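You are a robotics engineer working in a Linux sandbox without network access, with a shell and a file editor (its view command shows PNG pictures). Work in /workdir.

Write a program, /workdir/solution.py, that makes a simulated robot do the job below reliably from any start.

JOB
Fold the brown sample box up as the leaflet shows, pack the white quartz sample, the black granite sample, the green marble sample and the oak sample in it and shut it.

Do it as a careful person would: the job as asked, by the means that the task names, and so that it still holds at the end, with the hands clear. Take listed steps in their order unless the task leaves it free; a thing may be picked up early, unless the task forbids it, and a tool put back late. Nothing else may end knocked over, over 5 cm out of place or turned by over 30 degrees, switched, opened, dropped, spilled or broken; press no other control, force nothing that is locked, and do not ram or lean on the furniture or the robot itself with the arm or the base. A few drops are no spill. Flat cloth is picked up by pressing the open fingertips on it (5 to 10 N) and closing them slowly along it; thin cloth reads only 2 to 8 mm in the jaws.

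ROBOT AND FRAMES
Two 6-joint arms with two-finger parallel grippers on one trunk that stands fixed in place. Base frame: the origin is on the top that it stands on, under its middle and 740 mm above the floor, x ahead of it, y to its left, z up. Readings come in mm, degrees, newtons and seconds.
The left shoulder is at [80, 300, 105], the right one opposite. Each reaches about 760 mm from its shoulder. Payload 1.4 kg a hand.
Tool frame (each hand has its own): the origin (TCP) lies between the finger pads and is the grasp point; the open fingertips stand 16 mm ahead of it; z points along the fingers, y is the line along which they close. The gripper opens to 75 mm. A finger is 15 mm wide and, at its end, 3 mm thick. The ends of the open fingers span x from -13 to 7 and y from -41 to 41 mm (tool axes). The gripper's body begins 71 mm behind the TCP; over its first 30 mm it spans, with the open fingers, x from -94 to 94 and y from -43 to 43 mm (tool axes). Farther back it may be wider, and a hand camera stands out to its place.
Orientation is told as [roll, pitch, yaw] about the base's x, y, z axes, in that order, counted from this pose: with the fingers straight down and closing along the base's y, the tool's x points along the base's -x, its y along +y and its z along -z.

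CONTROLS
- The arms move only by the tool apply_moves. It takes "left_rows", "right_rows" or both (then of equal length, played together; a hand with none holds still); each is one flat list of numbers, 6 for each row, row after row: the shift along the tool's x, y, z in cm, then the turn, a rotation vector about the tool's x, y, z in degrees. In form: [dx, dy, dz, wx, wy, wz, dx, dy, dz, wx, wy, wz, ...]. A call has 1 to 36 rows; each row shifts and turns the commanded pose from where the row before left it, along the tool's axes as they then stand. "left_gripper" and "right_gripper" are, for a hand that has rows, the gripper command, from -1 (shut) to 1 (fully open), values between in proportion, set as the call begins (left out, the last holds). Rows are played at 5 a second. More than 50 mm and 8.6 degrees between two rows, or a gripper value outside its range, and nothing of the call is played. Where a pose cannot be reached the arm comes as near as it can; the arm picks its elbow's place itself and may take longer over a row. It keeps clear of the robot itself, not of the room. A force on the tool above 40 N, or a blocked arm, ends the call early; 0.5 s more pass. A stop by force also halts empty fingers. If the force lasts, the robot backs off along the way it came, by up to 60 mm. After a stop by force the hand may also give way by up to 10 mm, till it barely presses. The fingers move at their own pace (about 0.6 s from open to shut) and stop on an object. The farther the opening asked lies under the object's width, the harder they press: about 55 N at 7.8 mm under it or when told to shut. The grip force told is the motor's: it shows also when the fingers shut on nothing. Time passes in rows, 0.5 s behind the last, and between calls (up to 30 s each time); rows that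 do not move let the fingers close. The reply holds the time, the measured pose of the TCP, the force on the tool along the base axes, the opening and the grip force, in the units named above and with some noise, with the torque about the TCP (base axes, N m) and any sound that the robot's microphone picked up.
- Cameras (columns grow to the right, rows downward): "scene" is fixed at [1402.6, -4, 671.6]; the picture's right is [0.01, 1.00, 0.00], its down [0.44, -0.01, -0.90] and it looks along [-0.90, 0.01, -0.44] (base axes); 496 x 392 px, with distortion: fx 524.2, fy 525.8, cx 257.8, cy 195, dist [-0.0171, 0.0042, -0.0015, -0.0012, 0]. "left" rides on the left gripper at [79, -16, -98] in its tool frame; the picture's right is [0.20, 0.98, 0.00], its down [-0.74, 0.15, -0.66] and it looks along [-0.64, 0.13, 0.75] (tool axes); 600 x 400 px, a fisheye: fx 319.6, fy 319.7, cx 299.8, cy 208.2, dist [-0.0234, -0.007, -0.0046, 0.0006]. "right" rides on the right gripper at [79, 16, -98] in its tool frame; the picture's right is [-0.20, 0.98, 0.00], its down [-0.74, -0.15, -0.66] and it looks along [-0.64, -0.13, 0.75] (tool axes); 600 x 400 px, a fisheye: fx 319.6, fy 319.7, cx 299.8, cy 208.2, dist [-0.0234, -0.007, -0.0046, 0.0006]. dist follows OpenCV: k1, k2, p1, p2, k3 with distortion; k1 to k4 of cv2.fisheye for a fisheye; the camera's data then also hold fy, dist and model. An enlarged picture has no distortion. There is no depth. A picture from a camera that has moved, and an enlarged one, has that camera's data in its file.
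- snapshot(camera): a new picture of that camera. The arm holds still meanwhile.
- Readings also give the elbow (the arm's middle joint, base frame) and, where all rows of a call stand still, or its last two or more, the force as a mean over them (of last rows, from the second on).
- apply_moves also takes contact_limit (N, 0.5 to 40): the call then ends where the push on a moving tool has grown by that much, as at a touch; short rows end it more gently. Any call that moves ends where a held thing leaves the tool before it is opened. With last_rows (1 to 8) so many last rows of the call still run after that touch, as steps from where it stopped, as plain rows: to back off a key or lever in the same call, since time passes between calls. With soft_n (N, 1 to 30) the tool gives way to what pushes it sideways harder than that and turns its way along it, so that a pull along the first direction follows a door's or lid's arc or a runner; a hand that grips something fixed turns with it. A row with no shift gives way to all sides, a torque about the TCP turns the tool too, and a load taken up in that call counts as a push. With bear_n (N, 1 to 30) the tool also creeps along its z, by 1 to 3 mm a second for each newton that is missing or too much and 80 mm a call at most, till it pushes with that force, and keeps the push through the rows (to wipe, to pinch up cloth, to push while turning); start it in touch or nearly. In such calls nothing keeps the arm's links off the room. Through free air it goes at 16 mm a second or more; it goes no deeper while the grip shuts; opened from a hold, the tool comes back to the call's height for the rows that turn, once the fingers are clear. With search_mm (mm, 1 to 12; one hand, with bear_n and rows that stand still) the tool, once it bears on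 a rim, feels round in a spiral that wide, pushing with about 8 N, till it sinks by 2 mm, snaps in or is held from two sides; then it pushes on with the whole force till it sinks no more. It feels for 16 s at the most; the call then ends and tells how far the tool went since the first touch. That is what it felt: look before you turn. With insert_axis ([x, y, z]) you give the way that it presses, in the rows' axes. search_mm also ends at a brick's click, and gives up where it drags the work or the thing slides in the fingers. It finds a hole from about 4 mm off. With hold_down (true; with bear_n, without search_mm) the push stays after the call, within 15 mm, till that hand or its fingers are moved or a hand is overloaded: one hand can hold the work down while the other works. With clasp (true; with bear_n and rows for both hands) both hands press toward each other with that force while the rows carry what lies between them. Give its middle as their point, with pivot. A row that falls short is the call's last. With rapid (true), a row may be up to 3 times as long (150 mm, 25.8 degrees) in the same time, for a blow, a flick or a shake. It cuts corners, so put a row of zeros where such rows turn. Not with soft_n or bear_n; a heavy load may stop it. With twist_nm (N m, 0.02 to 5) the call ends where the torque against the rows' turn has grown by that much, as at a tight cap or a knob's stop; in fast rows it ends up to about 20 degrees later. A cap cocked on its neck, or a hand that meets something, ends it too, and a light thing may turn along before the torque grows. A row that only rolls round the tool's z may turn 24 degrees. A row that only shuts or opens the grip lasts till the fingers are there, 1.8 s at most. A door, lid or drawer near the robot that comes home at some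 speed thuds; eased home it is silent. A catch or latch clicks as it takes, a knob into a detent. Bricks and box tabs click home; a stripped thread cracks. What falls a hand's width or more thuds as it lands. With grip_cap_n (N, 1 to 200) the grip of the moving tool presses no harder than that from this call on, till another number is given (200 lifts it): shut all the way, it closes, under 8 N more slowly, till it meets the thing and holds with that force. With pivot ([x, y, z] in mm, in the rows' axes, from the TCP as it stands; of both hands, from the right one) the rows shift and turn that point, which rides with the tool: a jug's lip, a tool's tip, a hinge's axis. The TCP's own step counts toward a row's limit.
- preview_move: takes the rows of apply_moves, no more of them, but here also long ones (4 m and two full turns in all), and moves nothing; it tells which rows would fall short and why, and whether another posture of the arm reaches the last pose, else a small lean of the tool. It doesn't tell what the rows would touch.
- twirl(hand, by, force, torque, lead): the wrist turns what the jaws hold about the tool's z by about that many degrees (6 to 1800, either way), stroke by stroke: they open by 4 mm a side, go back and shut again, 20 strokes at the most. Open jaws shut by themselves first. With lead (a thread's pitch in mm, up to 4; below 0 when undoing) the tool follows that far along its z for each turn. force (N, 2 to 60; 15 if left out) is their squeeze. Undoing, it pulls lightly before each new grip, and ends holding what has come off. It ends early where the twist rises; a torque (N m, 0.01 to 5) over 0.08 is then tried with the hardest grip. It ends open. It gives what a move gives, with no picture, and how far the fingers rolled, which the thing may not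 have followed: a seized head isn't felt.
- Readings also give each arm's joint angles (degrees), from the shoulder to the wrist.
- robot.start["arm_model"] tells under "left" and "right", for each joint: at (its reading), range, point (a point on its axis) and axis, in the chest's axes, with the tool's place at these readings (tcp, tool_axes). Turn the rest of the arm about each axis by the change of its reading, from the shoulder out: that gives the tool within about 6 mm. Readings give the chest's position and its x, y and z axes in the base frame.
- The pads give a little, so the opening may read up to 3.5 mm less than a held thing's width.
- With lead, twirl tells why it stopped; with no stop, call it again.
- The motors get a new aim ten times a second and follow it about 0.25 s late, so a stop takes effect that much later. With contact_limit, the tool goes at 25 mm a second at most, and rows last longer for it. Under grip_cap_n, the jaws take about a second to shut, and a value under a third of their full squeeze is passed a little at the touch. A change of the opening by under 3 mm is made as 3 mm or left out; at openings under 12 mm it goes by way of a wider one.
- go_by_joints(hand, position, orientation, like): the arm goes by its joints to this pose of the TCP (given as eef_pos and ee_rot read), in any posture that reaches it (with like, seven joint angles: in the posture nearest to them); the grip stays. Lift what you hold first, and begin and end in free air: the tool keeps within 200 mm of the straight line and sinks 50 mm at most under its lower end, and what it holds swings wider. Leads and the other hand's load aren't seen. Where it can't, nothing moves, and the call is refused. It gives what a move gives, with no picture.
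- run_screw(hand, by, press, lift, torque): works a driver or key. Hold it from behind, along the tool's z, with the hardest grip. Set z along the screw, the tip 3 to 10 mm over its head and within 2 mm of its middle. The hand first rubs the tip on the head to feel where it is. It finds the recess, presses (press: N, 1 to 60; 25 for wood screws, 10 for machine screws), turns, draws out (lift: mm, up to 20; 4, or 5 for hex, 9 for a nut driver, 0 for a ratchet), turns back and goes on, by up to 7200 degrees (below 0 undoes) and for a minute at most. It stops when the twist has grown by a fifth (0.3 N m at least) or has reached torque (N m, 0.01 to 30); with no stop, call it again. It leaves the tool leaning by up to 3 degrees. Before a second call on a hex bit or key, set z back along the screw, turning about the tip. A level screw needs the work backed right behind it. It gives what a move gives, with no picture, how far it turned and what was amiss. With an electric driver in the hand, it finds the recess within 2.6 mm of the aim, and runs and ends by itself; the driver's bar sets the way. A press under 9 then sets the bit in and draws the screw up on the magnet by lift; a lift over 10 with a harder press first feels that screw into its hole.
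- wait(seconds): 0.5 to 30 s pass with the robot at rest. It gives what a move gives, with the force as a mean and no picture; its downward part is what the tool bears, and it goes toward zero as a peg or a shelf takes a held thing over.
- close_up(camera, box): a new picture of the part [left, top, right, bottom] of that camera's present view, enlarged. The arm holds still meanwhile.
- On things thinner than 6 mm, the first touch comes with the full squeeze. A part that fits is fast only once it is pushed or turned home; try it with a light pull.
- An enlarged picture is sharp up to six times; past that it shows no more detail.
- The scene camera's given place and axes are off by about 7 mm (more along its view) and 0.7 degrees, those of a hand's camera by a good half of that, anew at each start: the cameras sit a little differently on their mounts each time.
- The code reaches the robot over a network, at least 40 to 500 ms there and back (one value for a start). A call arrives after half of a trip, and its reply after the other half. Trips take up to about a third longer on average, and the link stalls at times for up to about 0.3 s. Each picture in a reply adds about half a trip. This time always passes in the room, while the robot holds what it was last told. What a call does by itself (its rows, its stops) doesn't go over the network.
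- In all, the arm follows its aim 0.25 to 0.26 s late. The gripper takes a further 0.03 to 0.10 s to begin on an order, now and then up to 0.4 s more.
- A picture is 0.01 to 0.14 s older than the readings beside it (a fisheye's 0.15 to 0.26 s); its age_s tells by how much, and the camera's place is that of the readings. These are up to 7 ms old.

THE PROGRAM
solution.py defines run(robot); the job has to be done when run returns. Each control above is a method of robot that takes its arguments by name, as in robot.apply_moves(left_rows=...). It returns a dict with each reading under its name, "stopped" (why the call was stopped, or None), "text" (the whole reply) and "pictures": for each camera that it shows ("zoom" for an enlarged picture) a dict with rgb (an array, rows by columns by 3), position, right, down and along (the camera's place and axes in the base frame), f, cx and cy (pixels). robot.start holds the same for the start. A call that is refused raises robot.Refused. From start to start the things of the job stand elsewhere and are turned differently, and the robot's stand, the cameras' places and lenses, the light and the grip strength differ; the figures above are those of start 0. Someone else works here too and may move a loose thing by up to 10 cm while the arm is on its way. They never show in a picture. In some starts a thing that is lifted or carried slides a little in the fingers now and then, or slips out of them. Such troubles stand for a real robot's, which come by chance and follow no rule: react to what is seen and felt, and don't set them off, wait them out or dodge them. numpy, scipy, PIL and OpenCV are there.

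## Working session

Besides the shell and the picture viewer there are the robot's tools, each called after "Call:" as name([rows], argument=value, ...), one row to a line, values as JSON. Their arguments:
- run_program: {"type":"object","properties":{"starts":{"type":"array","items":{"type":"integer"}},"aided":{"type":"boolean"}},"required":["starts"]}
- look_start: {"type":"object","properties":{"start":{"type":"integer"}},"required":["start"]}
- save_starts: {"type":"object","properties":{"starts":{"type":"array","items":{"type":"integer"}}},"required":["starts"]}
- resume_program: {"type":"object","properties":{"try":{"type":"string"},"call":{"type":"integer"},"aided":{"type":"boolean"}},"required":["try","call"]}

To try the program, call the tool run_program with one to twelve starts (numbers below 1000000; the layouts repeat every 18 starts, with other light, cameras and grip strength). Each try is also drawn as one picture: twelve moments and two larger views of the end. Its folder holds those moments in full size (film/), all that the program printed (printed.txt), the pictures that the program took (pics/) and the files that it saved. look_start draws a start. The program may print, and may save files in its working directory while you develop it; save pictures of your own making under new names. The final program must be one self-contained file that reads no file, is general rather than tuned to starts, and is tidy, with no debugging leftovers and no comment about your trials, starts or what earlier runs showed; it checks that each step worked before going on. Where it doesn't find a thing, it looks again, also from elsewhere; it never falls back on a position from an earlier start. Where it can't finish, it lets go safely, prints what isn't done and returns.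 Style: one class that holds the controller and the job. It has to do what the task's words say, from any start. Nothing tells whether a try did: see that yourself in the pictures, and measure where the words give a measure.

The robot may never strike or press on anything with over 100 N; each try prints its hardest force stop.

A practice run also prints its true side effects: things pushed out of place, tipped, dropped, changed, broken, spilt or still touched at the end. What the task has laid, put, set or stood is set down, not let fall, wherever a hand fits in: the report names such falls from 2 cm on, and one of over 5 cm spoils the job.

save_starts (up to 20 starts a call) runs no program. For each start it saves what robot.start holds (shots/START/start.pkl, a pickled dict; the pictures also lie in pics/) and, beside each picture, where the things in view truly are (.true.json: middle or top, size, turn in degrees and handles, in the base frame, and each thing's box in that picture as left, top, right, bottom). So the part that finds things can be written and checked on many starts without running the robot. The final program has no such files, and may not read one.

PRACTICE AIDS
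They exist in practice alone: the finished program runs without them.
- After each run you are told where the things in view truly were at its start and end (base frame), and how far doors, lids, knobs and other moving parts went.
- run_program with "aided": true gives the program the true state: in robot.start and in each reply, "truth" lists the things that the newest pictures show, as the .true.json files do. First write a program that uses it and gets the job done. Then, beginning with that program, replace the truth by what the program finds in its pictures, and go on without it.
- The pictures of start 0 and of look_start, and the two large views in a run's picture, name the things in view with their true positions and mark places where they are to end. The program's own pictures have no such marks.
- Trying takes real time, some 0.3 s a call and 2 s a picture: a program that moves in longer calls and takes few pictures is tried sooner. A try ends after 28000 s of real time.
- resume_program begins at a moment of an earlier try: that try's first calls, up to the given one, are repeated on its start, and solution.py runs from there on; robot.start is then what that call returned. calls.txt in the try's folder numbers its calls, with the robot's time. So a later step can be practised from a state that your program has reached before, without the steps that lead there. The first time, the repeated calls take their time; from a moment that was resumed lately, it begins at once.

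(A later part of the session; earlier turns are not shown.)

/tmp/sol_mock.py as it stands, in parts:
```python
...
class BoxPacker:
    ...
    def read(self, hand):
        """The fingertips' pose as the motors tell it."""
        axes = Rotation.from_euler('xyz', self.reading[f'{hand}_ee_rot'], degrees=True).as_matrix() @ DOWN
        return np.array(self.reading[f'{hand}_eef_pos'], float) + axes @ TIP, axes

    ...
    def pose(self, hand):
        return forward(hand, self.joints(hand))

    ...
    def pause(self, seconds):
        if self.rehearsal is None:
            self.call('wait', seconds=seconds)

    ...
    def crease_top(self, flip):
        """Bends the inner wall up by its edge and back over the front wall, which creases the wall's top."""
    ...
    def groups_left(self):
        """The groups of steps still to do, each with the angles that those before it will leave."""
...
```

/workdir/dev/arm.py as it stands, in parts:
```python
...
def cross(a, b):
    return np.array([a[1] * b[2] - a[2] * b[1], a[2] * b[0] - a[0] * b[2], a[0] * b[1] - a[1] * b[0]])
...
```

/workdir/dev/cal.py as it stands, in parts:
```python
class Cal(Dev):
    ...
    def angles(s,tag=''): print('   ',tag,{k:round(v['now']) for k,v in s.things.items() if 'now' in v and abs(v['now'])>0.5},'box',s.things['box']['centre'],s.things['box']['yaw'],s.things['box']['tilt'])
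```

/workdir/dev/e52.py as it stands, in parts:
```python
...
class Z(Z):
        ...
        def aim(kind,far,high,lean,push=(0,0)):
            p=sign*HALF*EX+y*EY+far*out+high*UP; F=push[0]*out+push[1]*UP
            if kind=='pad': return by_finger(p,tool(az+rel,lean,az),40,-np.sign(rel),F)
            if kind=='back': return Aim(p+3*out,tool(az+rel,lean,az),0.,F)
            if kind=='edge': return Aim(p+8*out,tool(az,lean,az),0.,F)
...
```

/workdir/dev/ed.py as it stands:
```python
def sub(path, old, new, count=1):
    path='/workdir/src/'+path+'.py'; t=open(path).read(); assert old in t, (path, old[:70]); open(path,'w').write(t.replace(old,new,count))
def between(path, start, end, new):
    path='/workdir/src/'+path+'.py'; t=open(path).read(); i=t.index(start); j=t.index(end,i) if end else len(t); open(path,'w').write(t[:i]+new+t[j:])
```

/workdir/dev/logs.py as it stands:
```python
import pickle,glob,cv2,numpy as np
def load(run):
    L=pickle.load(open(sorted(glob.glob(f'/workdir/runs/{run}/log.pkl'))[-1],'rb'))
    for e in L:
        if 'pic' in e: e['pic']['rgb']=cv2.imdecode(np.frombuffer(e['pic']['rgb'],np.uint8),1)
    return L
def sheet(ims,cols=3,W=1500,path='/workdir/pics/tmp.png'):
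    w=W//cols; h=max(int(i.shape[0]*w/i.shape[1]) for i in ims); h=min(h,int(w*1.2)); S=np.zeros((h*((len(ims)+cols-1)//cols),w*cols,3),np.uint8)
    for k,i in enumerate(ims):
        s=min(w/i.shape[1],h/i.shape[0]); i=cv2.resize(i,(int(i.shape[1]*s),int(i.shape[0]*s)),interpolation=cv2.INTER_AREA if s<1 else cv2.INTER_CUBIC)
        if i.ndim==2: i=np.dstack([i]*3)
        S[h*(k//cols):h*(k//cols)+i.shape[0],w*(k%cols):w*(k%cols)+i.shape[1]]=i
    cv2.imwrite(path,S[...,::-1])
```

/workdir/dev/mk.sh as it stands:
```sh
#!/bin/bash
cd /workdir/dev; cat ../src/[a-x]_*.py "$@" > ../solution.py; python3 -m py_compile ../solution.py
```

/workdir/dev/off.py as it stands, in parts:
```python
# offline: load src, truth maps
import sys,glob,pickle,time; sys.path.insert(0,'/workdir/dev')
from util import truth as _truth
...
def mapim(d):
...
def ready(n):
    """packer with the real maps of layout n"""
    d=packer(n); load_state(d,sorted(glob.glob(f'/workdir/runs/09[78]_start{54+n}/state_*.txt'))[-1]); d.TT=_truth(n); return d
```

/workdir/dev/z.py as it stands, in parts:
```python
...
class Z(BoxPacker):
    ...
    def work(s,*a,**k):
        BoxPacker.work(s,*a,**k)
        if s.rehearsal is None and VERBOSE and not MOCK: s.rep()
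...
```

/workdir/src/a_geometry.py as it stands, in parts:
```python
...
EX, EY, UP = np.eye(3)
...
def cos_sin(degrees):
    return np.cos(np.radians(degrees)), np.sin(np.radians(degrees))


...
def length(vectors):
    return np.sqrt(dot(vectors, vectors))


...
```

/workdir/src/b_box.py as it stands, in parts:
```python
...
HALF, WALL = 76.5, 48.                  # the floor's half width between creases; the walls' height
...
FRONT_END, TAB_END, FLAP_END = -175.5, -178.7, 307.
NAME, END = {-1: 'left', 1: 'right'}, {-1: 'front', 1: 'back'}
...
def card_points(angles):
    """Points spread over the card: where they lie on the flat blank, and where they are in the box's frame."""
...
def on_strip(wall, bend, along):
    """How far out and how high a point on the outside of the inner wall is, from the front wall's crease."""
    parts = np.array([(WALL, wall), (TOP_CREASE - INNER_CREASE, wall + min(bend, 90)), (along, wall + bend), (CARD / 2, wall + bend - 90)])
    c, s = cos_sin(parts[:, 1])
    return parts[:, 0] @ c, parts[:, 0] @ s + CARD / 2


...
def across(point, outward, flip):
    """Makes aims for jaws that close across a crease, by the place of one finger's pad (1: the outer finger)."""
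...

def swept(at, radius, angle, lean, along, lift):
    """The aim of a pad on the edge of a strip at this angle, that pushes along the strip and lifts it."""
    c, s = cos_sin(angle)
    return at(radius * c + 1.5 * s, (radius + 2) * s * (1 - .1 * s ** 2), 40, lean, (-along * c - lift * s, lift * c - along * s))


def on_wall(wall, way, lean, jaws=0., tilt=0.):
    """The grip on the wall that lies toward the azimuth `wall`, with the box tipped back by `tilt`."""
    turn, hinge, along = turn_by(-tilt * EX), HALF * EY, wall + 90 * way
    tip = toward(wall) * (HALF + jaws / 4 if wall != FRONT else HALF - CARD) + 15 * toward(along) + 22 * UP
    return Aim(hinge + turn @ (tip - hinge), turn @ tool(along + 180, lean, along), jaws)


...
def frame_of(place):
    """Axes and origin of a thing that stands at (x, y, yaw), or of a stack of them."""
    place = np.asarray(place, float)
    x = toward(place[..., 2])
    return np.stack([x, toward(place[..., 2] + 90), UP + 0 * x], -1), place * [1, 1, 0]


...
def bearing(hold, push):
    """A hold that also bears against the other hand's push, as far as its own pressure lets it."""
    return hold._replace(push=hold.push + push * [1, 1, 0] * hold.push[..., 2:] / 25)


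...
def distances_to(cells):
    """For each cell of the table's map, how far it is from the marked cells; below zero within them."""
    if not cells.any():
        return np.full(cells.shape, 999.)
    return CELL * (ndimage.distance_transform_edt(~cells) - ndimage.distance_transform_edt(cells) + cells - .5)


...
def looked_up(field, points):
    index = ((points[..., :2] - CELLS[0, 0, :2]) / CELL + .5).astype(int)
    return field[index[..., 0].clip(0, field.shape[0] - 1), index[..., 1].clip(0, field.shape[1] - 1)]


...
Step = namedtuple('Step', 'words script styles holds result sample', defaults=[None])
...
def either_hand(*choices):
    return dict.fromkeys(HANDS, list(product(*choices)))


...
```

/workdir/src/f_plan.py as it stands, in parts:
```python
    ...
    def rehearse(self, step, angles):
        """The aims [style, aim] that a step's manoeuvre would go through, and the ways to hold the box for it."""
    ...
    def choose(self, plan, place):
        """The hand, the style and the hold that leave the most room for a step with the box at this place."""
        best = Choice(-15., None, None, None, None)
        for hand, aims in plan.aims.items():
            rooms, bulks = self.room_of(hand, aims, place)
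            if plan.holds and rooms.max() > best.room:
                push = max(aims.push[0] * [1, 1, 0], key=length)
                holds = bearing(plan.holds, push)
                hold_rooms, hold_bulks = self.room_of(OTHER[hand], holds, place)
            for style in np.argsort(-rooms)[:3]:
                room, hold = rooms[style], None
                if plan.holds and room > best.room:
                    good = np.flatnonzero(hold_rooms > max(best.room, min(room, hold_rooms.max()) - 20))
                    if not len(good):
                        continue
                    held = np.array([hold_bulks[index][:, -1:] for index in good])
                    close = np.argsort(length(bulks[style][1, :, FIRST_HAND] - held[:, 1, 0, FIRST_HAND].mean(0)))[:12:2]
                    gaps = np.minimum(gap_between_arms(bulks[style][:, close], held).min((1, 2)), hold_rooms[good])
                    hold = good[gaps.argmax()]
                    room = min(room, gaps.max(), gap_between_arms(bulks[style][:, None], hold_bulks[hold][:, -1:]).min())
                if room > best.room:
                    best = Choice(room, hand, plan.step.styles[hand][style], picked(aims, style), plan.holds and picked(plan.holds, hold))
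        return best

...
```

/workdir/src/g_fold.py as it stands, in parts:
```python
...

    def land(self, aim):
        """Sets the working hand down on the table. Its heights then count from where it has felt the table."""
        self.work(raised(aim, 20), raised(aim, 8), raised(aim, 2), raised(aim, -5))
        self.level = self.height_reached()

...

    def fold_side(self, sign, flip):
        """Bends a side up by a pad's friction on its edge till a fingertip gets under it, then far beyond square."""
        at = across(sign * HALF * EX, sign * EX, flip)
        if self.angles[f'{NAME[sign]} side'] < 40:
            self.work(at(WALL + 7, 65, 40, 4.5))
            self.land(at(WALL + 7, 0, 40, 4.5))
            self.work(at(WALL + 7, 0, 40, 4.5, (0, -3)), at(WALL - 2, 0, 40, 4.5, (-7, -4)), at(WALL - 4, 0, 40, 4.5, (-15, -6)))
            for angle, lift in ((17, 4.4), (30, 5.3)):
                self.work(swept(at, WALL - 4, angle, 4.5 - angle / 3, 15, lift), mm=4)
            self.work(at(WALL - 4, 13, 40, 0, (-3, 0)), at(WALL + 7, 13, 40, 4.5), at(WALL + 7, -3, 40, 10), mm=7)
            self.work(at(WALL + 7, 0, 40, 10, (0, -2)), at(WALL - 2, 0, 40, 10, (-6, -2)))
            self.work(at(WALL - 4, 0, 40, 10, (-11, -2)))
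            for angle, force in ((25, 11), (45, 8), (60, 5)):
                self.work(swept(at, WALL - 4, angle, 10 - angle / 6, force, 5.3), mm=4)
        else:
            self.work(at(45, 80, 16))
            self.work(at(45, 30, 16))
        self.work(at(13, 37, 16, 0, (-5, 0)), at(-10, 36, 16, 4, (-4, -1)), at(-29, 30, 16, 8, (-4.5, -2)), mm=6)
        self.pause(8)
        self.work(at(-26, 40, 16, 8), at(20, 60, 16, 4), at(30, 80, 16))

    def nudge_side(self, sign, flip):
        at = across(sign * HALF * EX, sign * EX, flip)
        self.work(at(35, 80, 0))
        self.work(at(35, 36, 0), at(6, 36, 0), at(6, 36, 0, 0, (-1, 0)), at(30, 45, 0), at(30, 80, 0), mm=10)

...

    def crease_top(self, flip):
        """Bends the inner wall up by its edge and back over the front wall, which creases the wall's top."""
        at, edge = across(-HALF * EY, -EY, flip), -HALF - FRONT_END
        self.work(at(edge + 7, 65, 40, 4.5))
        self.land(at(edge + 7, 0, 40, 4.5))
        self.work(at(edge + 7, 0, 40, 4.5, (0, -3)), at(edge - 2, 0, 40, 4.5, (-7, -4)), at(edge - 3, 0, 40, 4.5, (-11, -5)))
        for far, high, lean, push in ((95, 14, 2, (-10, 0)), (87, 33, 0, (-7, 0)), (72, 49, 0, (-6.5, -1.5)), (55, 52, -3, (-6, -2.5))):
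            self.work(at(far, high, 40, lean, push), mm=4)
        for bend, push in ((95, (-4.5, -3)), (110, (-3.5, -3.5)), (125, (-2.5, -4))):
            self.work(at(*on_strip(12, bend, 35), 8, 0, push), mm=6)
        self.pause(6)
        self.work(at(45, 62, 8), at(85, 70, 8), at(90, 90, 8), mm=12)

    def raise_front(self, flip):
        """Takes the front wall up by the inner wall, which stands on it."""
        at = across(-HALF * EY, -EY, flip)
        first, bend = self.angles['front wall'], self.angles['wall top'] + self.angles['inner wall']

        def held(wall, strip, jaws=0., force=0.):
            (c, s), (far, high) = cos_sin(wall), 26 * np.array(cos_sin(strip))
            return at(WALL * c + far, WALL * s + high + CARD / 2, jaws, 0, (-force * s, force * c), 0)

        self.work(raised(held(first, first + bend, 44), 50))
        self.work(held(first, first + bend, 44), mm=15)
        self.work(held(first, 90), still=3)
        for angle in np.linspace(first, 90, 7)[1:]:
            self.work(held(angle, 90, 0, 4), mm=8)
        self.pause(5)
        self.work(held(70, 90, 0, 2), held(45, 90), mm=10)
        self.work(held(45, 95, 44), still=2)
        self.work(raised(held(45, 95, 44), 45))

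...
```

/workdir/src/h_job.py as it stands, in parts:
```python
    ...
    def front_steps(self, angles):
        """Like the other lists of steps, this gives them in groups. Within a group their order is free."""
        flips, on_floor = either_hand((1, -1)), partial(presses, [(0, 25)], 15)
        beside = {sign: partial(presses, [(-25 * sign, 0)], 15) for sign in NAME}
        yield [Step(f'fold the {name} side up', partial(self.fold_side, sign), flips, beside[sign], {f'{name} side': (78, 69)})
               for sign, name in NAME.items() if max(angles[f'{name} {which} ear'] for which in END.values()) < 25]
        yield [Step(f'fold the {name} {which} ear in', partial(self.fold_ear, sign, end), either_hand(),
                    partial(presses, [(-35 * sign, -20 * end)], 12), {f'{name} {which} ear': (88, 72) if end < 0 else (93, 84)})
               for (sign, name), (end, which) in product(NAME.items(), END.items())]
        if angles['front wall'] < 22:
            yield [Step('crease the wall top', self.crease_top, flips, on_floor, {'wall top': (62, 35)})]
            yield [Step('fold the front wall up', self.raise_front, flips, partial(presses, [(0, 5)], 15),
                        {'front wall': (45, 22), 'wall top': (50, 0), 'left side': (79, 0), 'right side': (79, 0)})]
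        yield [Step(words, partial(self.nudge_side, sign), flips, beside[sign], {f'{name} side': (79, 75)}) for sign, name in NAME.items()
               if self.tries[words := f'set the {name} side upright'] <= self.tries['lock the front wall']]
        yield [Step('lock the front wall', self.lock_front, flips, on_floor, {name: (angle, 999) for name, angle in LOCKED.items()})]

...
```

```bash
cd /workdir; cat src/e_see.py
```

```text
    # -------------------------------------------------------------------------------- seeing

    def state(self):
        return np.r_[(*self.offset.values(), self.place, [self.angles[name] for name in CREASES], np.zeros(6))]

    def camera(self, shot, state=None):
        """The true place and axes of the camera that took a picture."""
        state = self.state() if state is None else state
        errors, jolt = state[ERRORS[shot.camera]], state[JOLT]
        if shot.camera == 'scene':
            return shot.eye + errors[:3], turn_by(errors[3:]) @ shot.axes
        tip, axes = forward(shot.camera, shot.joints + errors)
        axes = turn_by(jolt[3:]) @ axes
        return tip + jolt[:3] + axes @ (shot.eye + self.mount[shot.camera]), axes @ shot.axes

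    def spots(self, shot, points, state=None):
        eye, axes = self.camera(shot, state)
        return pixels(shot.picture, (points - eye) @ axes)

    def shot_of(self, camera, picture):
        tip, axes = self.read(camera) if camera in HANDS else (ZERO, np.eye(3))
        edges = edge_maps(picture['rgb'])
        shot = Shot(camera, picture, inverse(camera, tip, axes) if camera in HANDS else None, (picture['position'] - tip) @ axes,
                    axes.T @ np.stack([picture[key] for key in ('right', 'down', 'along')], 1),
                    edges, softened(edges, 2, 41).astype(np.float16), np.zeros(edges.shape[2:], np.uint8))
        shot.clear[4:-4, 4:-4] = 1
        if camera in HANDS:
            cv2.circle(shot.clear, (round(picture['cx']), round(picture['cy'])), 400, 0, 160)
            shot.clear[335:] = 0
            for side in (1, -1):
                corners = (FINGER + self.jaws(camera) / 2 * EY) * [1, side, 1]
                cv2.fillConvexPoly(shot.clear, cv2.convexHull(pixels(picture, (corners - shot.eye) @ shot.axes).astype(np.int32)), 0)
        eye, axes = self.camera(shot)
        parts = [(height * UP, POLE_FOOT_RADIUS if height < POLE_FOOT_HEIGHT else POLE_RADIUS + height / 30) for height in range(10, 700, 20)]
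        for hand in HANDS:
            parts += list(zip(balls(hand, self.joints(hand), self.jaws(hand)), RADII))[:FIRST_FOREARM if hand == camera else None]
        for middle, radius in parts:
            ray = (middle - eye) @ axes
            if ray[2] > .3 * length(ray):
                cv2.circle(shot.clear, pixels(picture, ray).astype(int).tolist(), int(picture['f'] * (radius + 5) / length(ray)), 0, -1)
        return shot

    def snap(self, camera, points=None):
        """A new picture. That of the scene camera is enlarged on these points, or on the box."""
        if camera in HANDS:
            return self.shot_of(camera, self.call('snapshot', camera=camera)['pictures'][camera])
        spots = self.spots(self.lenses[camera], self.in_room(Aim(card_points(self.angles)[1], np.eye(3))).tip if points is None else points)
        size = self.lenses[camera].clear.shape[::-1]
        box = np.r_[(spots.min(0) - 12).clip(0, np.subtract(size, 40)), (spots.max(0) + 12).clip(40, size)]
        return self.shot_of(camera, self.call('close_up', camera=camera, box=box.tolist())['pictures']['zoom'])

    def sighting(self, shot, state):
        """The card's lines as a picture should show them, and how much each point counts."""
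        axes, origin = frame_of(state[PLACE])
        lines, seen = box_lines(dict(zip(CREASES, state[ANGLES])), (self.camera(shot, state)[0] - origin) @ axes)
        spots, ahead = self.spots(shot, np.stack([lines.points, lines.points + lines.ways]) @ axes.T + origin, state)
        return Lines(spots, ahead - spots, lines.dark), seen * shot.clear[cells_of(shot.clear, spots)] * length(ahead - spots).clip(max=1)

    def slopes(self, shot, state):
        """How the pixels of the card's lines move with each tracked number: [point, 2, number]."""
        def spots(state):
            axes, origin = frame_of(state[PLACE])
            return self.spots(shot, box_lines(dict(zip(CREASES, state[ANGLES])), None)[0].points @ axes.T + origin, state)

        return np.stack([spots(state + .01 * unit) for unit in np.eye(len(state))], -1) / .01 - spots(state)[..., None] / .01

    def snapped(self, shot, state, slopes, reaches):
        """Draws the card's lines onto the edges nearby. Gives the state, how well it matches and what the picture tells."""
        start, prior = self.state(), np.linalg.inv(self.doubts)
        for reach in reaches:
            lines, weights = self.sighting(shot, state)
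            used, offs = weights > 0, np.arange(-reach, reach + .1, .5)
            normals = (lines.ways[:, ::-1] * [-1, 1] / (length(lines.ways)[:, None] + 1e-9))[used]
            probes = lines.points[used, None] + normals[:, None] * offs[:, None]
            layers = (lines.dark * len(DIRECTIONS) + direction_across(lines.ways))[used, None] + 0 * offs
            found = ndimage.map_coordinates(shot.edges.reshape(-1, *shot.clear.shape), [layers, probes[..., 1], probes[..., 0]], float, 1)
            found *= shot.clear[cells_of(shot.clear, probes)] / 255
            best = (found * np.exp(-(offs / reach) ** 2 / 2.9)).argmax(1)
            strength = found[np.arange(len(best)), best] * (abs(offs[best]) < reach) * weights[used]
            rows, step = dot(np.swapaxes(slopes[used], 1, 2), normals[:, None]), 0 * state
            for _ in range(4):
                trust = strength / (1 + ((offs[best] - rows @ step) / max(1, reach / 4)) ** 2) ** 1.5 / 4
                told = rows.T * trust @ rows
                step = np.linalg.solve(told + prior, rows.T @ (trust * offs[best]) + prior @ (start - state))
            state = state + step
        matched = strength @ np.exp(-(offs[best] - rows @ step) ** 2 / 2)
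        return Fit(matched - (state - start) @ prior @ (state - start) / 2, matched / (weights.sum() + 10), weights.sum(), state, told + prior)

    def aligned(self, shot):
        """The best fit of the box to a picture, sought among all states that the present doubts allow."""
        state = self.state()
        slopes, (lines, weights) = self.slopes(shot, state), self.sighting(shot, state)
        used = weights > 0
        guesses = np.random.default_rng(0).multivariate_normal(0 * state, 1.2 * self.doubts, 4000, method='cholesky')
        cells = cells_of(shot.clear, lines.points[used] + np.moveaxis(slopes[used] @ guesses.T, -1, 0))
        scores = shot.soft[(1 * lines.dark[used], direction_across(lines.ways[used]), *cells)] * shot.clear[cells] @ weights[used]
        starts = [state, *(state + guesses[np.argsort(-scores)[:6]])]
        state = max((self.snapped(shot, start, slopes, (9, 6, 4)) for start in starts), key=lambda fit: fit.score).state
        return self.snapped(shot, state, self.slopes(shot, state), (4, 3, 3))

    def take_in(self, fit):
        self.offset = {camera: fit.state[part] for camera, part in ERRORS.items()}
        self.place, self.angles = fit.state[PLACE], dict(zip(CREASES, fit.state[ANGLES]))
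        self.doubts[:-6, :-6] = np.linalg.inv(fit.certainty)[:-6, :-6]

    def outline_scores(self, shot, lines, middle, count, cell, yaws):
        """How well level lines match a picture [yaw, x, y], with their frame at each cell of a square around `middle`."""
        rim = int(length(lines.points[:, :2]).max() / cell) + 1
        grid = square_grid(middle, count + rim, cell)
        edges = np.array([[cv2.dilate(part, np.ones((3, 3))) for part in kind] for kind in shot.edges])
        scores, heights = np.zeros((len(yaws), 2 * count + 1, 2 * count + 1), np.float32), np.round(lines.points[:, 2] / 8)
        for height in np.unique(heights):
            level = Lines(*(field[heights == height] for field in lines))
            spots, along_x, along_y = self.spots(shot, grid + level.points[:, 2].mean() * UP + np.array([ZERO, EX, EY])[:, None, None])
            ways = np.array([c * (along_x - spots) + s * (along_y - spots) for c, s in zip(*cos_sin(DIRECTIONS))])
            cells = cells_of(shot.clear, spots)
            maps = softened(edges[(slice(None), direction_across(ways), *cells)], 1, int(105 / cell)) * shot.clear[cells] * length(ways).clip(max=1).astype(np.float32)
            for score, yaw in zip(scores, yaws):
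                corners = np.round(level.points @ turn_by(yaw * UP).T / cell).astype(int) + rim
                directions = np.round((azimuth_of(level.ways) + yaw) / 15).astype(int) % len(DIRECTIONS)
                for (x, y, _), direction, dark in zip(corners, directions, level.dark):
                    score += maps[int(dark), direction, x:x + 2 * count + 1, y:y + 2 * count + 1]
        return scores

    def blocks_in(self, shot, middle, reach):
        """The blocks of a sample's size that a picture shows near a point, the clearest first."""
        yaws, count, tones = np.arange(0, 90, 3.), int(reach / 2), tints(shot.picture)
        grid, scores = square_grid(middle, count, 2), self.outline_scores(shot, sample_lines(), middle, count, 2, yaws)
        cells = cells_of(shot.clear, self.spots(shot, CELLS[self.tray]))
        tray, colours = tones[(slice(None), *cells)][:, shot.clear[cells] > 0], sample_colours(*tones)
        if tray.shape[1] > 30:
            colours &= length(np.moveaxis(tones, 0, -1) - np.median(tray, 1)) > .25
        cells = cells_of(shot.clear, self.spots(shot, square_grid(middle, count + 9, 2) + (TRAY_FLOOR + SAMPLE_HEIGHT) * UP))
        *shares, shown = ndimage.uniform_filter(1. * np.array([*colours * shot.clear, shot.clear])[(slice(None), *cells)], (1, 19, 19))[:, 9:-9, 9:-9]
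        shares = shares / shown.clip(.5)
        merits = scores.max(0) * shares.sum(0).clip(0, .7) ** .5
        return [Block(merits[cell], np.array([*grid[cell][:2], yaws[scores[(slice(None), *cell)].argmax()]]), shares[(slice(None), *cell)])
                for cell in peaks_of(merits, grid, 6, lambda a, b: length(a - b) / SAMPLE) if merits[cell] > 3.5]

    def map_table(self, shots):
        """Maps what stands on the table and where it ends. What no picture shows is kept off as a low thing."""
        views = []
        for camera in ERRORS:
            own = [(shot, tints(shot.picture), cells_of(shot.clear, self.spots(shot, CELLS))) for shot in shots if shot.camera == camera]
            bright, yellow, red = np.hstack([tones[(slice(None), *cells)][:, shot.clear[cells] > 0] for shot, tones, cells in own])
            lit = np.percentile(bright + yellow, 90)
            pale = .45 * np.median(yellow[woody(bright + yellow - lit, yellow, red)])
            for shot, (bright, yellow, red), cells in own:
                labels = ndimage.label(woody(bright + yellow - lit, yellow, red) & (yellow > pale) & (shot.clear > 0))[0]
                wood = (np.bincount(labels.ravel()) > labels.size / 30)[labels] & (labels > 0)
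                far = np.where(shot.clear[cells], length(CELLS - self.camera(shot)[0]) if camera in HANDS else 740, 999)
                views.append([far] + [field[cells] for field in (bright + yellow - lit, yellow, red, wood)])
        far, warmth, yellow, red, wood = np.swapaxes(views, 0, 1)
        shown, patch = far < 750, np.ones((3, 3))
        other = ndimage.binary_dilation(ndimage.binary_opening(shown & (wood == 0), patch[None]), patch[None])
        table = ndimage.binary_opening((shown & ~other).any(0), patch)
        table |= (length(CELLS[..., None, :2] - MOUNTS[:, :2]) < MOUNTS[:, 2] + 25).any(-1)
        blue = np.take_along_axis(shown & (yellow < .12) & (warmth < -.45), far.argmin(0)[None], 0)[0]
        self.tray = largest_patch(ndimage.binary_opening(blue & largest_patch(table), patch[:2, :2]))
        beside_tray = distances_to(self.tray) < 30
        dark = shown.any(0) & ~(shown & ((warmth > -.42) | (red > .45))).any(0)
        void = ndimage.binary_dilation(ndimage.binary_opening(dark & ~beside_tray, patch, 3), patch, 2) & ~table & ~self.tray
        tall = ndimage.binary_closing(ndimage.binary_opening(shown.any(0) & ~table & ~void & ~beside_tray, patch, 2), patch, 3)
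        labels, count = ndimage.label(tall)
        tall &= ndimage.mean(largest_patch(table), labels, range(count + 1))[labels] > .2
        self.to_void, self.to_tall = distances_to(void), distances_to(tall)
        self.to_thing = distances_to(ndimage.binary_opening(~table & ~void, patch) | self.tray | tall)

    # -------------------------------------------------------------------------------- looking

    def doubt(self, part, by):
        index = np.arange(len(self.doubts))[part]
        self.doubts[index, index] += np.square(by)

    def worth(self, shot, creases):
        """How much a picture tells of the box's place, and of the angles of these creases."""
        state, bent_state = self.state(), self.state()
        bent_state[ANGLES] += 4 * np.isin(CREASES, creases)
        lines, weights = self.sighting(shot, state)
        (x, y), (along_x, along_y) = (self.sighting(shot, bent_state)[0].points - lines.points).T, lines.ways.T
        return np.sqrt(weights.sum()) + 2 * np.sqrt(weights @ abs(x * along_y - y * along_x).clip(max=3))

    def view(self, target, creases=None, hands=HANDS, shunned=()):
        """Takes a picture of a point (of the box, if creases are given), from elsewhere than the shunned ones."""
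        options = []
        for hand in hands:
            aims = viewpoints(hand, target, (215, 265) if creases is not None else (250, 300, 350))
            joints = joints_for(hand, aims)
            middles = balls(hand, joints, 75.)
            rooms = np.min([3 * spare(joints), self.gap_to_all(middles),
                            gap_between_arms(middles, bulk(OTHER[hand], REST[OTHER[hand]])[1]), np.full(len(joints), 30)], 0)
            for index in np.flatnonzero(rooms > ENOUGH):
                shot = self.lenses[hand]._replace(joints=joints[index] - self.offset[hand])
                eye = self.camera(shot)[0]
                merit = (eye - target)[2] / 8 if creases is None else self.worth(shot, creases)
                merit += min([length(eye - self.camera(old)[0]) for old in shunned] + [160]) / 8 + rooms[index] / 3
                options.append((merit - length(joints[index] - self.joints(hand)) / 50, hand, picked(aims, index)))
        if not options:
            raise RuntimeError('no camera gets a view')
        _, hand, aim = max(options, key=lambda option: option[0])
        self.go_to({hand: aim})
        return self.snap(hand)

    def view_box(self, creases=(), **options):
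        wanted = np.isin(list(PANELS), creases)[OWNERS]
        points = box_lines(self.angles, None)[0].points
        target = .7 * points[wanted].mean(0) + .3 * points.mean(0) if wanted.any() else points.mean(0) / 2
        return self.view(self.in_room(Aim(target, np.eye(3))).tip, creases, **options)

    def follow(self, shots):
        """Corrects what is tracked by the pictures that match it, and gives their fits."""
        fits = []
        for shot in shots:
            self.doubt(ERRORS[shot.camera], .1 * (shot.camera in HANDS))
            fits.append(self.aligned(shot))
            if fits[-1].match > MATCH:
                self.take_in(fits[-1])
        return fits

    def locate_box(self, shots, middle, reach):
        """The likeliest places of the box around a point."""
        yaws, count = np.arange(-180, 180, 3.), int(reach / 5)
        lines, seen = box_lines(self.angles, 999 * UP)
        lines, scores = Lines(*(field[seen & (abs(lines.ways[:, 2]) < .15)] for field in lines)), 0
        for shot in shots:
            bright, yellow, red = tints(shot.picture)
            wood = cv2.morphologyEx(np.uint8(woody(bright + yellow - 5.7, yellow, red)), cv2.MORPH_CLOSE, np.ones((9, 9)))
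            found = self.outline_scores(shot._replace(clear=shot.clear * cv2.erode(wood, np.ones((9, 9)))), lines, middle, count, 5, yaws)
            scores = scores + ndimage.maximum_filter(found, (3, 9, 9), mode='wrap').clip(0) ** 2 + found / 10
        places = square_grid(middle, count, 5) + yaws[:, None, None, None] * UP
        return [places[index] for index in peaks_of(scores, places, 4, lambda a, b: apart(a, b) / 60)]

    def settle_on(self, guesses, shots):
        """Takes the guess at the box's place that fits the pictures best, and tells whether it fits them well."""
        offset, angles, doubts, outcomes = self.offset, self.angles, self.doubts, []
        for guess in guesses:
            self.offset, self.place, self.angles, self.doubts = offset, guess, angles, doubts.copy()
            self.doubt(PLACE, FIRST_DOUBTS[PLACE])
            fits = [fit for fit in self.follow(shots) if fit.match > MATCH]
            outcomes.append((sum(fit.score for fit in fits), len(fits), self.offset, self.place, self.angles, self.doubts))
        _, count, self.offset, self.place, self.angles, self.doubts = max(outcomes, key=lambda outcome: outcome[0])
        if count <= len(shots) / 2:
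            self.offset, self.angles, self.doubts = offset, angles, doubts
        return count > len(shots) / 2

    def survey(self):
        """Pictures of the table all round, from the hands held high and from the scene camera."""
        shots = []
        for swings in ((0, 0), (-45, 15), (-85, 25), (25, -85), (15, -45)):
            self.go_to({hand: drawn_in(hand, swing) for hand, swing in zip(HANDS, swings)})
            shots += [self.snap(hand) for hand, swing in zip(HANDS, swings) if swing <= 0]
        self.go_to({})
        return shots + [self.snap('scene', np.array([(0, 300, 0), (0, -480, 0), (300, -480, 0), (560, -100, 0), (560, 200, 0)]))]

    def find_box(self, shots):
        """Finds the box from these pictures and from nearer ones, which it adds to them."""
        for turn in range(3):
            guesses, views = self.locate_box(shots[-12:], (250, 0), 400), []
            self.place = guesses[turn]
            for hand in ('left', 'left', 'right', 'right'):
                with suppress(RuntimeError):
                    views.append(self.view_box(hands=[hand], shunned=views))
            shots += views
            for hand in HANDS:
                error = mount_error([shot for shot in shots if shot.camera == hand], self.robot.start[f'{hand}_opening'])
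                self.mount[hand] = self.mount[hand] if error is None else error
            if self.settle_on(guesses, views + [self.snap('scene')]):
                return
        raise RuntimeError('the box is not to be seen')

    def measure(self, creases, shots):
        """Finds the angles of these creases, each by trying them all. Tells whether the pictures leave no doubt."""
        jolts, sure = [fit.state[JOLT] for fit in self.follow(shots)], True
        for name in creases:
            angles, scores = np.arange(-9, 140, 3.), []
            for self.angles[name] in angles:
                scores.append(0.)
                for shot, jolt in zip(shots, jolts):
                    lines, weights = self.sighting(shot, np.r_[self.state()[:-6], jolt])
                    scores[-1] += shot.soft[(1 * lines.dark, direction_across(lines.ways), *cells_of(shot.clear, lines.points))] @ weights
            self.angles[name] = angles[np.argmax(scores)]
            sure &= max(scores) > np.max(scores, where=abs(angles - self.angles[name]) > 15, initial=-99) + 2
            self.doubt(ANGLES.start + CREASES.index(name), 3)
        return sure

    def track(self, shots):
        """Follows the box in these pictures. Where they do not show it as they should, it is sought around its place."""
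        known = self.offset, self.place, self.angles, self.doubts.copy()
        if any(fit.shown > 40 and fit.match < GOOD_MATCH[shot.camera] for shot, fit in zip(shots, self.follow(shots))):
            guesses = [known[1], self.place]
            self.offset, self.place, self.angles, self.doubts = known
            wide = self.snap('scene', self.place * [1, 1, 0] + 380 * toward(np.arange(0, 360, 45)))
            self.settle_on(guesses + self.locate_box(shots + [wide], self.place, 130), shots + [wide])

    def inspect(self, creases):
        """Measures where the box is and how these creases stand."""
        self.doubt(PLACE, (3, 3, 2))
        self.doubt([ANGLES.start + CREASES.index(name) for name in creases], 6)
        self.angles, shots = dict(self.angles), []
        for turn in range(3):
            shots.append(self.view_box(creases, shunned=shots[1:]))
            if not turn:
                shots.insert(0, self.snap('scene'))
                self.track(shots)
            if self.measure(creases, shots):
                break

    def find_samples(self, names, middle):
        """Finds these samples near a point, looking from more and more sides till each has shown its own colour."""
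        taken = [place for name, place in self.sample_places().items() if name not in names]
        blocks, shots, middle = [], [], middle * [1, 1, 0]
        for turn in range(7):
            target = middle + 20 * UP + (turn > 3) * 110 * toward(120 * turn)
            with suppress(RuntimeError):
                shots.append(self.view(target, shunned=shots))
                blocks += [block for block in self.blocks_in(shots[-1], target, 170)
                           if all(length((block.place - place)[:2]) > 25 for place in taken)]
            found = merged(blocks)
            if turn and len(found) >= len(names):
                merits = np.array([block.merit * block.shares.clip(0, .5) for block in found]).T[[list(SLOTS).index(name) for name in names]]
                rows, columns = optimize.linear_sum_assignment(np.log(merits + .1), True)
                if merits[rows, columns].min() > 3:
                    self.samples.update({name: found[column].place for name, column in zip(names, columns)})
                    return shots
        raise RuntimeError('a sample is not to be seen')

    def sample_places(self):
        return {**self.samples, **{name: self.in_room(Aim(np.array([*SLOTS[name], 0]), np.eye(3))).tip for name in self.packed}}

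    def tray_middle(self):
        if not self.tray.any():
            raise RuntimeError('the tray is not to be seen')
        return CELLS[self.tray].mean(0)
```

```bash
cd /workdir; cp -r src /tmp/src_1210; cat > /tmp/p.py <<'E'
import sys; sys.path.insert(0,'/workdir/dev')
from ed import *
between('g_fold','    def fold_side(self','    def nudge_side','''    def catch_edge(self, at, edge, lean):
        """Slides the back of the shut fingers over the table and presses it on the card's edge."""
        self.land(at(edge + 12, 0, 0, lean))
        self.work(at(edge + 12, 0, 0, lean, (0, -4)), at(edge + 2, 0, 0, lean, (-5, -4)),
                  at(edge, 0, 0, lean, (-8.5, -4)), at(edge, 0, 0, lean, (-8.5, -2)))

    def fold_side(self, sign, flip, y):
        """Lifts a side by the fingers' friction on its edge and bends it far beyond square. Where it slips off,
        it stays a little raised, so that a fingertip gets under it."""
        at, first = across(sign * HALF * EX + y * EY, sign * EX, flip), self.angles[f'{NAME[sign]} side']
        self.work(at(WALL + 12, 65, 0, -5))
        if first < 40:
            for lean in (-5, 5, -5, 5):
                self.catch_edge(at, WALL, lean)
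                self.work(swept(at, 8, 5, 8.5, 2.5), swept(at, 17, 5, 8.5, 4.4), swept(at, 32, 5, 8, 5.3), mm=4)
                if self.is_at_aim():
                    break
                self.work(at(WALL - 4, 25, 0, 0, (-2, 0)), at(WALL + 12, 30, 0), mm=9)
            else:
                raise RuntimeError('the side slips off the finger')
            self.work(swept(at, 45, 3, 6, 5.3), swept(at, 60, 0, 4, 5.3), mm=4)
        else:
            self.work(at(WALL + 12, 28, 0))
        self.work(at(16, 35, 0, 0, (-5, 0)), at(-7, 35, 0, 4, (-4, -1)), at(-26, 30, 0, 8, (-4.5, -2)), mm=6)
        self.pause(8)
        self.work(at(-23, 40, 0, 8), at(20, 60, 0, 4), at(30, 80, 0))

''')
between('g_fold','    def crease_top(self','    def raise_front','''    def crease_top(self, flip):
        """Bends the inner wall up by its edge and back over the front wall, which creases the wall's top."""
        at, edge = across(-HALF * EY, -EY, flip), -HALF - FRONT_END
        self.work(at(edge + 12, 65, 0, -5))
        self.catch_edge(at, edge, -5)
        for far, high, lean, push in ((98, 14, 5, (-8.5, 0)), (90, 33, 3, (-7, 0)), (75, 49, 0, (-6.5, -1.5)), (58, 52, -3, (-6, -2.5))):
            self.work(at(far, high, 0, lean, push), mm=4)
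        for bend, push in ((95, (-4.5, -3)), (110, (-3.5, -3.5)), (125, (-2.5, -4))):
            far, high = on_strip(12, bend, 35)
            self.work(at(far + 3, high, 0, 0, push), mm=6)
        self.pause(6)
        self.work(at(48, 62, 0), at(88, 70, 0), at(93, 90, 0), mm=12)

''')
sub('g_fold','''    def land(self, aim):''','''    def is_at_aim(self):
        return self.rehearsal is not None or length(self.pose(self.worker)[0] - self.aim[self.worker].tip) < 17

    def land(self, aim):''')
between('b_box','def swept(','def on_wall','''def swept(at, angle, lean, along, lift):
    """The aim of shut fingers on the edge of a side at this angle, that push along the side and lift it."""
    c, s = cos_sin(angle)
    return at((WALL - 3) * c + 1.5 * s + 3, WALL * s * (1 - .2 * s ** 2), 0, lean, (-along * c - lift * s, lift * c - along * s))


''')
sub('b_box','hold.push[..., 2:] / 25','hold.push[..., 2:] / 20')
sub('h_job',"""        flips, on_floor = either_hand((1, -1)), partial(presses, [(0, 25)], 15)
        beside = {sign: partial(presses, [(-25 * sign, 0)], 15) for sign in NAME}
        yield [Step(f'fold the {name} side up', partial(self.fold_side, sign), flips, beside[sign], {f'{name} side': (78, 69)})
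""","""        flips, on_floor = either_hand((1, -1)), partial(presses, [(0, 25)], 12)
        beside = {sign: partial(presses, [(-25 * sign, 0)], 12) for sign in NAME}
        yield [Step(f'fold the {name} side up', partial(self.fold_side, sign), either_hand((1, -1), (0, -45, 45)),
                    partial(presses, [(-25 * sign, y) for y in (0, -40, 40)], 12), {f'{name} side': (78, 69)})
""")
sub('h_job',"partial(presses, [(0, 5)], 15)","partial(presses, [(0, 5)], 12)")
sub('f_plan',"""                push = max(aims.push[0] * [1, 1, 0], key=length)
                holds = bearing(plan.holds, push)
""","""                hardest = length(aims.push[0, :, :2]).argmax()
                holds = bearing(plan.holds, aims.push[0, hardest])
""")
sub('f_plan',"""                    good = np.flatnonzero(hold_rooms > max(best.room, min(room, hold_rooms.max()) - 20))
""","""                    twists = abs(np.cross(aims.tip[style, hardest] - holds.tip[:, -1], aims.push[style, hardest])[:, 2])
                    in_line = np.where(twists < twists.min() + 120, hold_rooms, -99)
                    good = np.flatnonzero(in_line > max(best.room, min(room, in_line.max()) - 20))
""")
E
python3 /tmp/p.py; cat dev/ed.py; cat dev/off.py | head -70; cat /tmp/t4.py | head -50
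```

```text
def sub(path, old, new, count=1):
    path='/workdir/src/'+path+'.py'; t=open(path).read(); assert old in t, (path, old[:70]); open(path,'w').write(t.replace(old,new,count))
def between(path, start, end, new):
    path='/workdir/src/'+path+'.py'; t=open(path).read(); i=t.index(start); j=t.index(end,i) if end else len(t); open(path,'w').write(t[:i]+new+t[j:])
# offline: load src, truth maps
import sys,glob,pickle,time; sys.path.insert(0,'/workdir/dev')
from util import truth as _truth
exec(compile(''.join(open(f).read() for f in sorted(glob.glob('/workdir/src/[a-x]_*.py'))),'src','exec'))
np.set_printoptions(precision=1,suppress=True,linewidth=200)
class R0:
    class Refused(Exception): pass
def packer(n):
    r=R0(); r.start=pickle.load(open(f'/workdir/shots/{n%18}/start.pkl','rb')); d=BoxPacker(r); d.rehearsal=None; d.angles={k:0. for k in CREASES}; return d
def rect(t,size=None):
    B,o=frame_of([*t['centre'][:2],t['yaw']]); p=(CELLS-o)@B; s=size or t['size']; return (abs(p[...,0])<s[0]/2)&(abs(p[...,1])<s[1]/2)
def truth_map(d,n,free=False):
    T=_truth(n); b=T['brown sample box']; d.place=np.array([*b['centre'][:2],b['yaw']]); d.T=T
    c=TRAYS.get(n)
    if 'blue sample tray' not in T: T['blue sample tray']=dict(centre=c[:2],yaw=c[2],size=(180,200))
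    t=T['blue sample tray']; B,o=frame_of([*t['centre'][:2],t['yaw']])
    d.samples={k:np.array([*(o+B@p)[:2],t['yaw']+y]) for k,p,y in (('white quartz',(-39,48,0),-4),('black granite',(40,-48,0),-4),('green marble',(40,48,0),4),('oak',(-39,-48,0),-3))}
    tall=rect(T['box leaflet']) if n in(5,13) else CELLS[...,0]>9999
    thing=tall|rect(T['blue sample tray']) if not free else CELLS[...,0]>9999
    void=(CELLS@toward(-50)>410) if n not in(5,13) and not free else CELLS[...,0]<-90
    d.to_tall,d.to_thing,d.to_void=distances_to(tall&(not free)),distances_to(thing),distances_to(void)
def plans(d,steps):
    out=[]; a=dict(d.angles)
    for s in steps:
        out.append(d.rehearse(s,a)); a={**a,**{k:v[0] for k,v in s.result.items()}}
    return out,a
TRAYS={3:(492,-5,45),2:(425,118,-127),4:(511,129,-11),6:(354,201,-172),7:(387,206,148),8:(462,63,143)}
from logs import load,sheet
def shots_of(d,L):
    out=[]
    for e in L:
        d.reading=e['reading']; out.append(d.shot_of(e['tag'].split()[-1],e['pic']))
    return out
def overlay(d,shot,state=None,sc=1):
    im=shot.picture['rgb'].copy(); im[shot.clear==0]=im[shot.clear==0]//2+np.array([0,60,0],np.uint8)
    im=cv2.resize(im,None,fx=sc,fy=sc,interpolation=cv2.INTER_CUBIC)
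    l,w=d.sighting(shot,d.state() if state is None else state)
    for (u,v),k in zip(l.points[w>0],l.dark[w>0]): cv2.circle(im,(int(((u+.5)*sc-.5)*8),int(((v+.5)*sc-.5)*8)),6,(255,0,0) if k else (0,0,255),-1,shift=3)
    return im
def cal(d,L,S):
    b=L[0]['things']['box']; tp=np.array([*b['centre'][:2],b['yaw']],float)
    for h in HANDS:
        m=mount_error([s for s in S if s.camera==h],75.2); d.mount[h]=ZERO if m is None else m
    d.place=tp
    for k in [5,8,6,9,0,7,10,3,4]:
        if k<len(S):
            f=d.aligned(S[k])
            if f.match>.2: d.take_in(f)
def mapim(d):
    im=np.full((*d.to_thing.shape,3),200,np.uint8); im[d.to_void<0]=40; im[d.to_thing<0]=(230,160,60); im[d.to_tall<0]=(220,40,40); im[d.tray]=(40,80,220)
    im=cv2.resize(im,None,fx=4,fy=4,interpolation=cv2.INTER_NEAREST)
    def px(p): return (int((p[1]+805)*.4),int((p[0]+305)*.4))
    B,o=frame_of(d.place)
    for p in card_points(d.angles)[1]@B.T+o: cv2.circle(im,px(p),1,(0,0,0),-1)
    for k,t in d.TT.items():
        if k in('box leaflet','blue sample tray') and 'size' in t:
            B,o=frame_of([*t['centre'][:2],t.get('yaw',0)]); cv2.polylines(im,[np.array([px(o+B@[a*t['size'][0]/2,b*t['size'][1]/2,0]) for a,b in((1,1),(1,-1),(-1,-1),(-1,1))])],True,(0,160,0),2)
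    return im[::-1,::-1]
import base64,zlib,re as _re
from util import loadpic
def replay(run):
    """(packer, entries); use shot_at(d,e) to set the packer to that moment and get its Shot"""
    path=sorted(glob.glob(f'/workdir/runs/{run}*'))[-1]; L=pickle.load(open(path+'/log.pkl','rb')); d=packer(int(path.split('start')[-1]))
    fs=[f for f in sorted(glob.glob(path+'/pics/*.png'),key=lambda f:int(f.split('/')[-1].split('_')[0])) if '/000_' not in f][-len(L):]
    for e,f in zip(L,fs): e['file']=f
    S=sorted(glob.glob(path+'/state_*.txt'),key=lambda f:int(_re.findall(r'\d+',f)[-1])); d.states=S
    if S: load_state(d,S[0])
    return d,L
def load_state(d,f):
    d.__dict__.update(pickle.loads(zlib.decompress(base64.b64decode(open(f).read())))); d.aim={h:Aim(*a) for h,a in d.aim.items()}; d.lenses={k:Shot(*v) for k,v in d.lenses.items()}
exec(open('/tmp/t3.py').read().split('for n in eval')[0])
for n in eval(sys.argv[1]):
    d=ready(n); o=[]
    P=np.array([(x,y,d.place[2]) for x in range(140,421,30) for y in range(-270,121,30)],float)
    g=d.gap_round_box(P,d.angles); print(n,FM:=d.place.round(),'gap here',d.gap_round_box(d.place[None],d.angles).round(),'free>7',(g>7).sum(),'>0',(g>0).sum(),'>-8',(g>-8).sum())
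    for sign in NAME:
        p=d.rehearse(Step('x',partial(opt1,d,sign,N=7),either_hand((0,90,-90),(-45,0,45)),partial(presses,[(-25*sign,-45),(-25*sign,45),(0,0)],10),{}),d.angles)
        p1=p._replace(holds=None); Q=P[g>-8]
        w=np.array([d.choose(p1,q).room for q in Q]); c=np.array([d.choose(p,q).room if x>3 else -15 for q,x in zip(Q,w)])
        if len(Q): i=c.argmax(); ch=d.choose(p,Q[i]); print('  ',NAME[sign],'here',round(d.choose(p1,d.place).room),round(d.choose(p,d.place).room),'worker best',w.max().round(),(w>12).sum(),'both',c.max().round(),(c>12).sum(),Q[i][:2],'gap',g[g>-8][i].round(),ch.hand,ch.style,flush=True)
```

```bash
cd /workdir; cat > dev/e53.py <<'E'
TRIES=2; MOVES=9; STAY=True; STEPS=1
E
dev/mk.sh z.py e53.py; sed -n 70,100p dev/off.py; cat > /tmp/t5.py <<'E'
exec(open('/workdir/dev/off.py').read())
ims=[]
for n in range(18):
    d=ready(n); flat,points=card_points(d.angles); B,o=frame_of(d.place); P=o+points@B.T; borne=length(flat[:,:2]-[0,10])<120
    g=next(d.groups_left())[0]; c=[d.choose(d.rehearse(s,d.angles),d.place) for s in g]
    print(n,d.place.round(),'thing',looked_up(d.to_thing,P).min().round(),'tray',looked_up(distances_to(d.tray),P).min().round(),'tall',looked_up(d.to_tall,P).min().round(),'void',looked_up(d.to_void,P[borne]).min().round(),[(round(x.room),x.hand,x.style) for x in c])
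    d.TT={}; ims.append(mapim(d)[120:440,100:560])
import cv2
cv2.imwrite('/workdir/pics/tmp.png',np.vstack([np.hstack(ims[i:i+3]) for i in range(0,18,3)])[...,::-1])
E
OMP_NUM_THREADS=1 python3 /tmp/t5.py
```

```text
    d.__dict__.update(pickle.loads(zlib.decompress(base64.b64decode(open(f).read())))); d.aim={h:Aim(*a) for h,a in d.aim.items()}; d.lenses={k:Shot(*v) for k,v in d.lenses.items()}
    for k in ('to_thing','to_tall','to_void'): setattr(d,k,getattr(d,k).astype(float))
def shot_at(d,e):
    st=e['state']; d.reading=e['reading']; d.offset={c:st[p] for c,p in ERRORS.items()}; d.place=st[PLACE]; d.angles=dict(zip(CREASES,st[ANGLES])); d.doubts=e['doubts'].astype(float)
    d.mount=e['mount']; d.samples=dict(e['samples']); d.packed=list(e['packed']); pic=loadpic(e['file']); pic={k:np.array(v) if isinstance(v,list) else v for k,v in pic.items()}
    return d.shot_of(e['camera'],pic)
def ready(n):
    """packer with the real maps of layout n"""
    d=packer(n); load_state(d,sorted(glob.glob(f'/workdir/runs/09[78]_start{54+n}/state_*.txt'))[-1]); d.TT=_truth(n); return d
0 [176. -24.  43.] thing 15.0 tray 123.0 tall 27.0 void 237.0 [(25, 'right', (-1, -45)), (21, 'left', (-1, 0))]
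1 [289. -73.  75.] thing -5.0 tray 17.0 tall 5.0 void 248.0 [(34, 'right', (1, 0)), (34, 'left', (-1, 45))]
2 [ 241. -144.  136.] thing 15.0 tray 45.0 tall 15.0 void 130.0 [(32, 'right', (1, 0)), (21, 'left', (1, 0))]
3 [ 254. -184.  131.] thing 9.0 tray 23.0 tall 9.0 void 129.0 [(32, 'right', (1, 0)), (18, 'left', (1, 0))]
4 [276. -59.  39.] thing 53.0 tray 59.0 tall 95.0 void 170.0 [(22, 'right', (-1, 45)), (29, 'left', (-1, 45))]
5 [ 245.   42. -115.] thing 17.0 tray 17.0 tall 66.0 void 235.0 [(21, 'left', (-1, 45)), (7, 'right', (1, 45))]
6 [232. -90.  73.] thing -15.0 tray 66.0 tall -9.0 void 116.0 [(17, 'right', (1, 45)), (24, 'left', (-1, 0))]
7 [ 156. -199.  139.] thing 5.0 tray 175.0 tall 71.0 void 138.0 [(-4, 'right', (1, -45)), (-10, 'left', (1, -45))]
8 [ 281. -237.   28.] thing 5.0 tray 67.0 tall 5.0 void 81.0 [(10, 'right', (1, -45)), (-15, None, None)]
9 [313. -99.  16.] thing 5.0 tray 9.0 tall 131.0 void 144.0 [(14, 'right', (-1, 0)), (-6, 'right', (-1, 0))]
10 [ 241. -128.  177.] thing 36.0 tray 49.0 tall 105.0 void 151.0 [(24, 'right', (1, -45)), (13, 'right', (-1, -45))]
11 [ 176. -107.   33.] thing 15.0 tray 98.0 tall 25.0 void 179.0 [(-15, None, None), (23, 'left', (-1, 45))]
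12 [ 168. -106.   47.] thing -35.0 tray 31.0 tall -35.0 void 66.0 [(-15, None, None), (19, 'left', (-1, -45))]
13 [171. -13.  -3.] thing 5.0 tray 125.0 tall 5.0 void 115.0 [(-15, None, None), (-14, 'left', (-1, -45))]
14 [ 308. -183.   11.] thing -5.0 tray -5.0 tall 191.0 void 197.0 [(9, 'right', (-1, 45)), (-9, 'right', (1, 45))]
15 [194. -71.  35.] thing 27.0 tray 37.0 tall 45.0 void 151.0 [(-3, 'right', (-1, -45)), (18, 'left', (-1, -45))]
16 [ 181. -129.   29.] thing 23.0 tray 31.0 tall 97.0 void 59.0 [(-15, None, None), (14, 'left', (-1, 45))]
17 [ 258. -204.  173.] thing 73.0 tray 73.0 tall 109.0 void 94.0 [(18, 'right', (1, -45)), (-15, None, None)]
```

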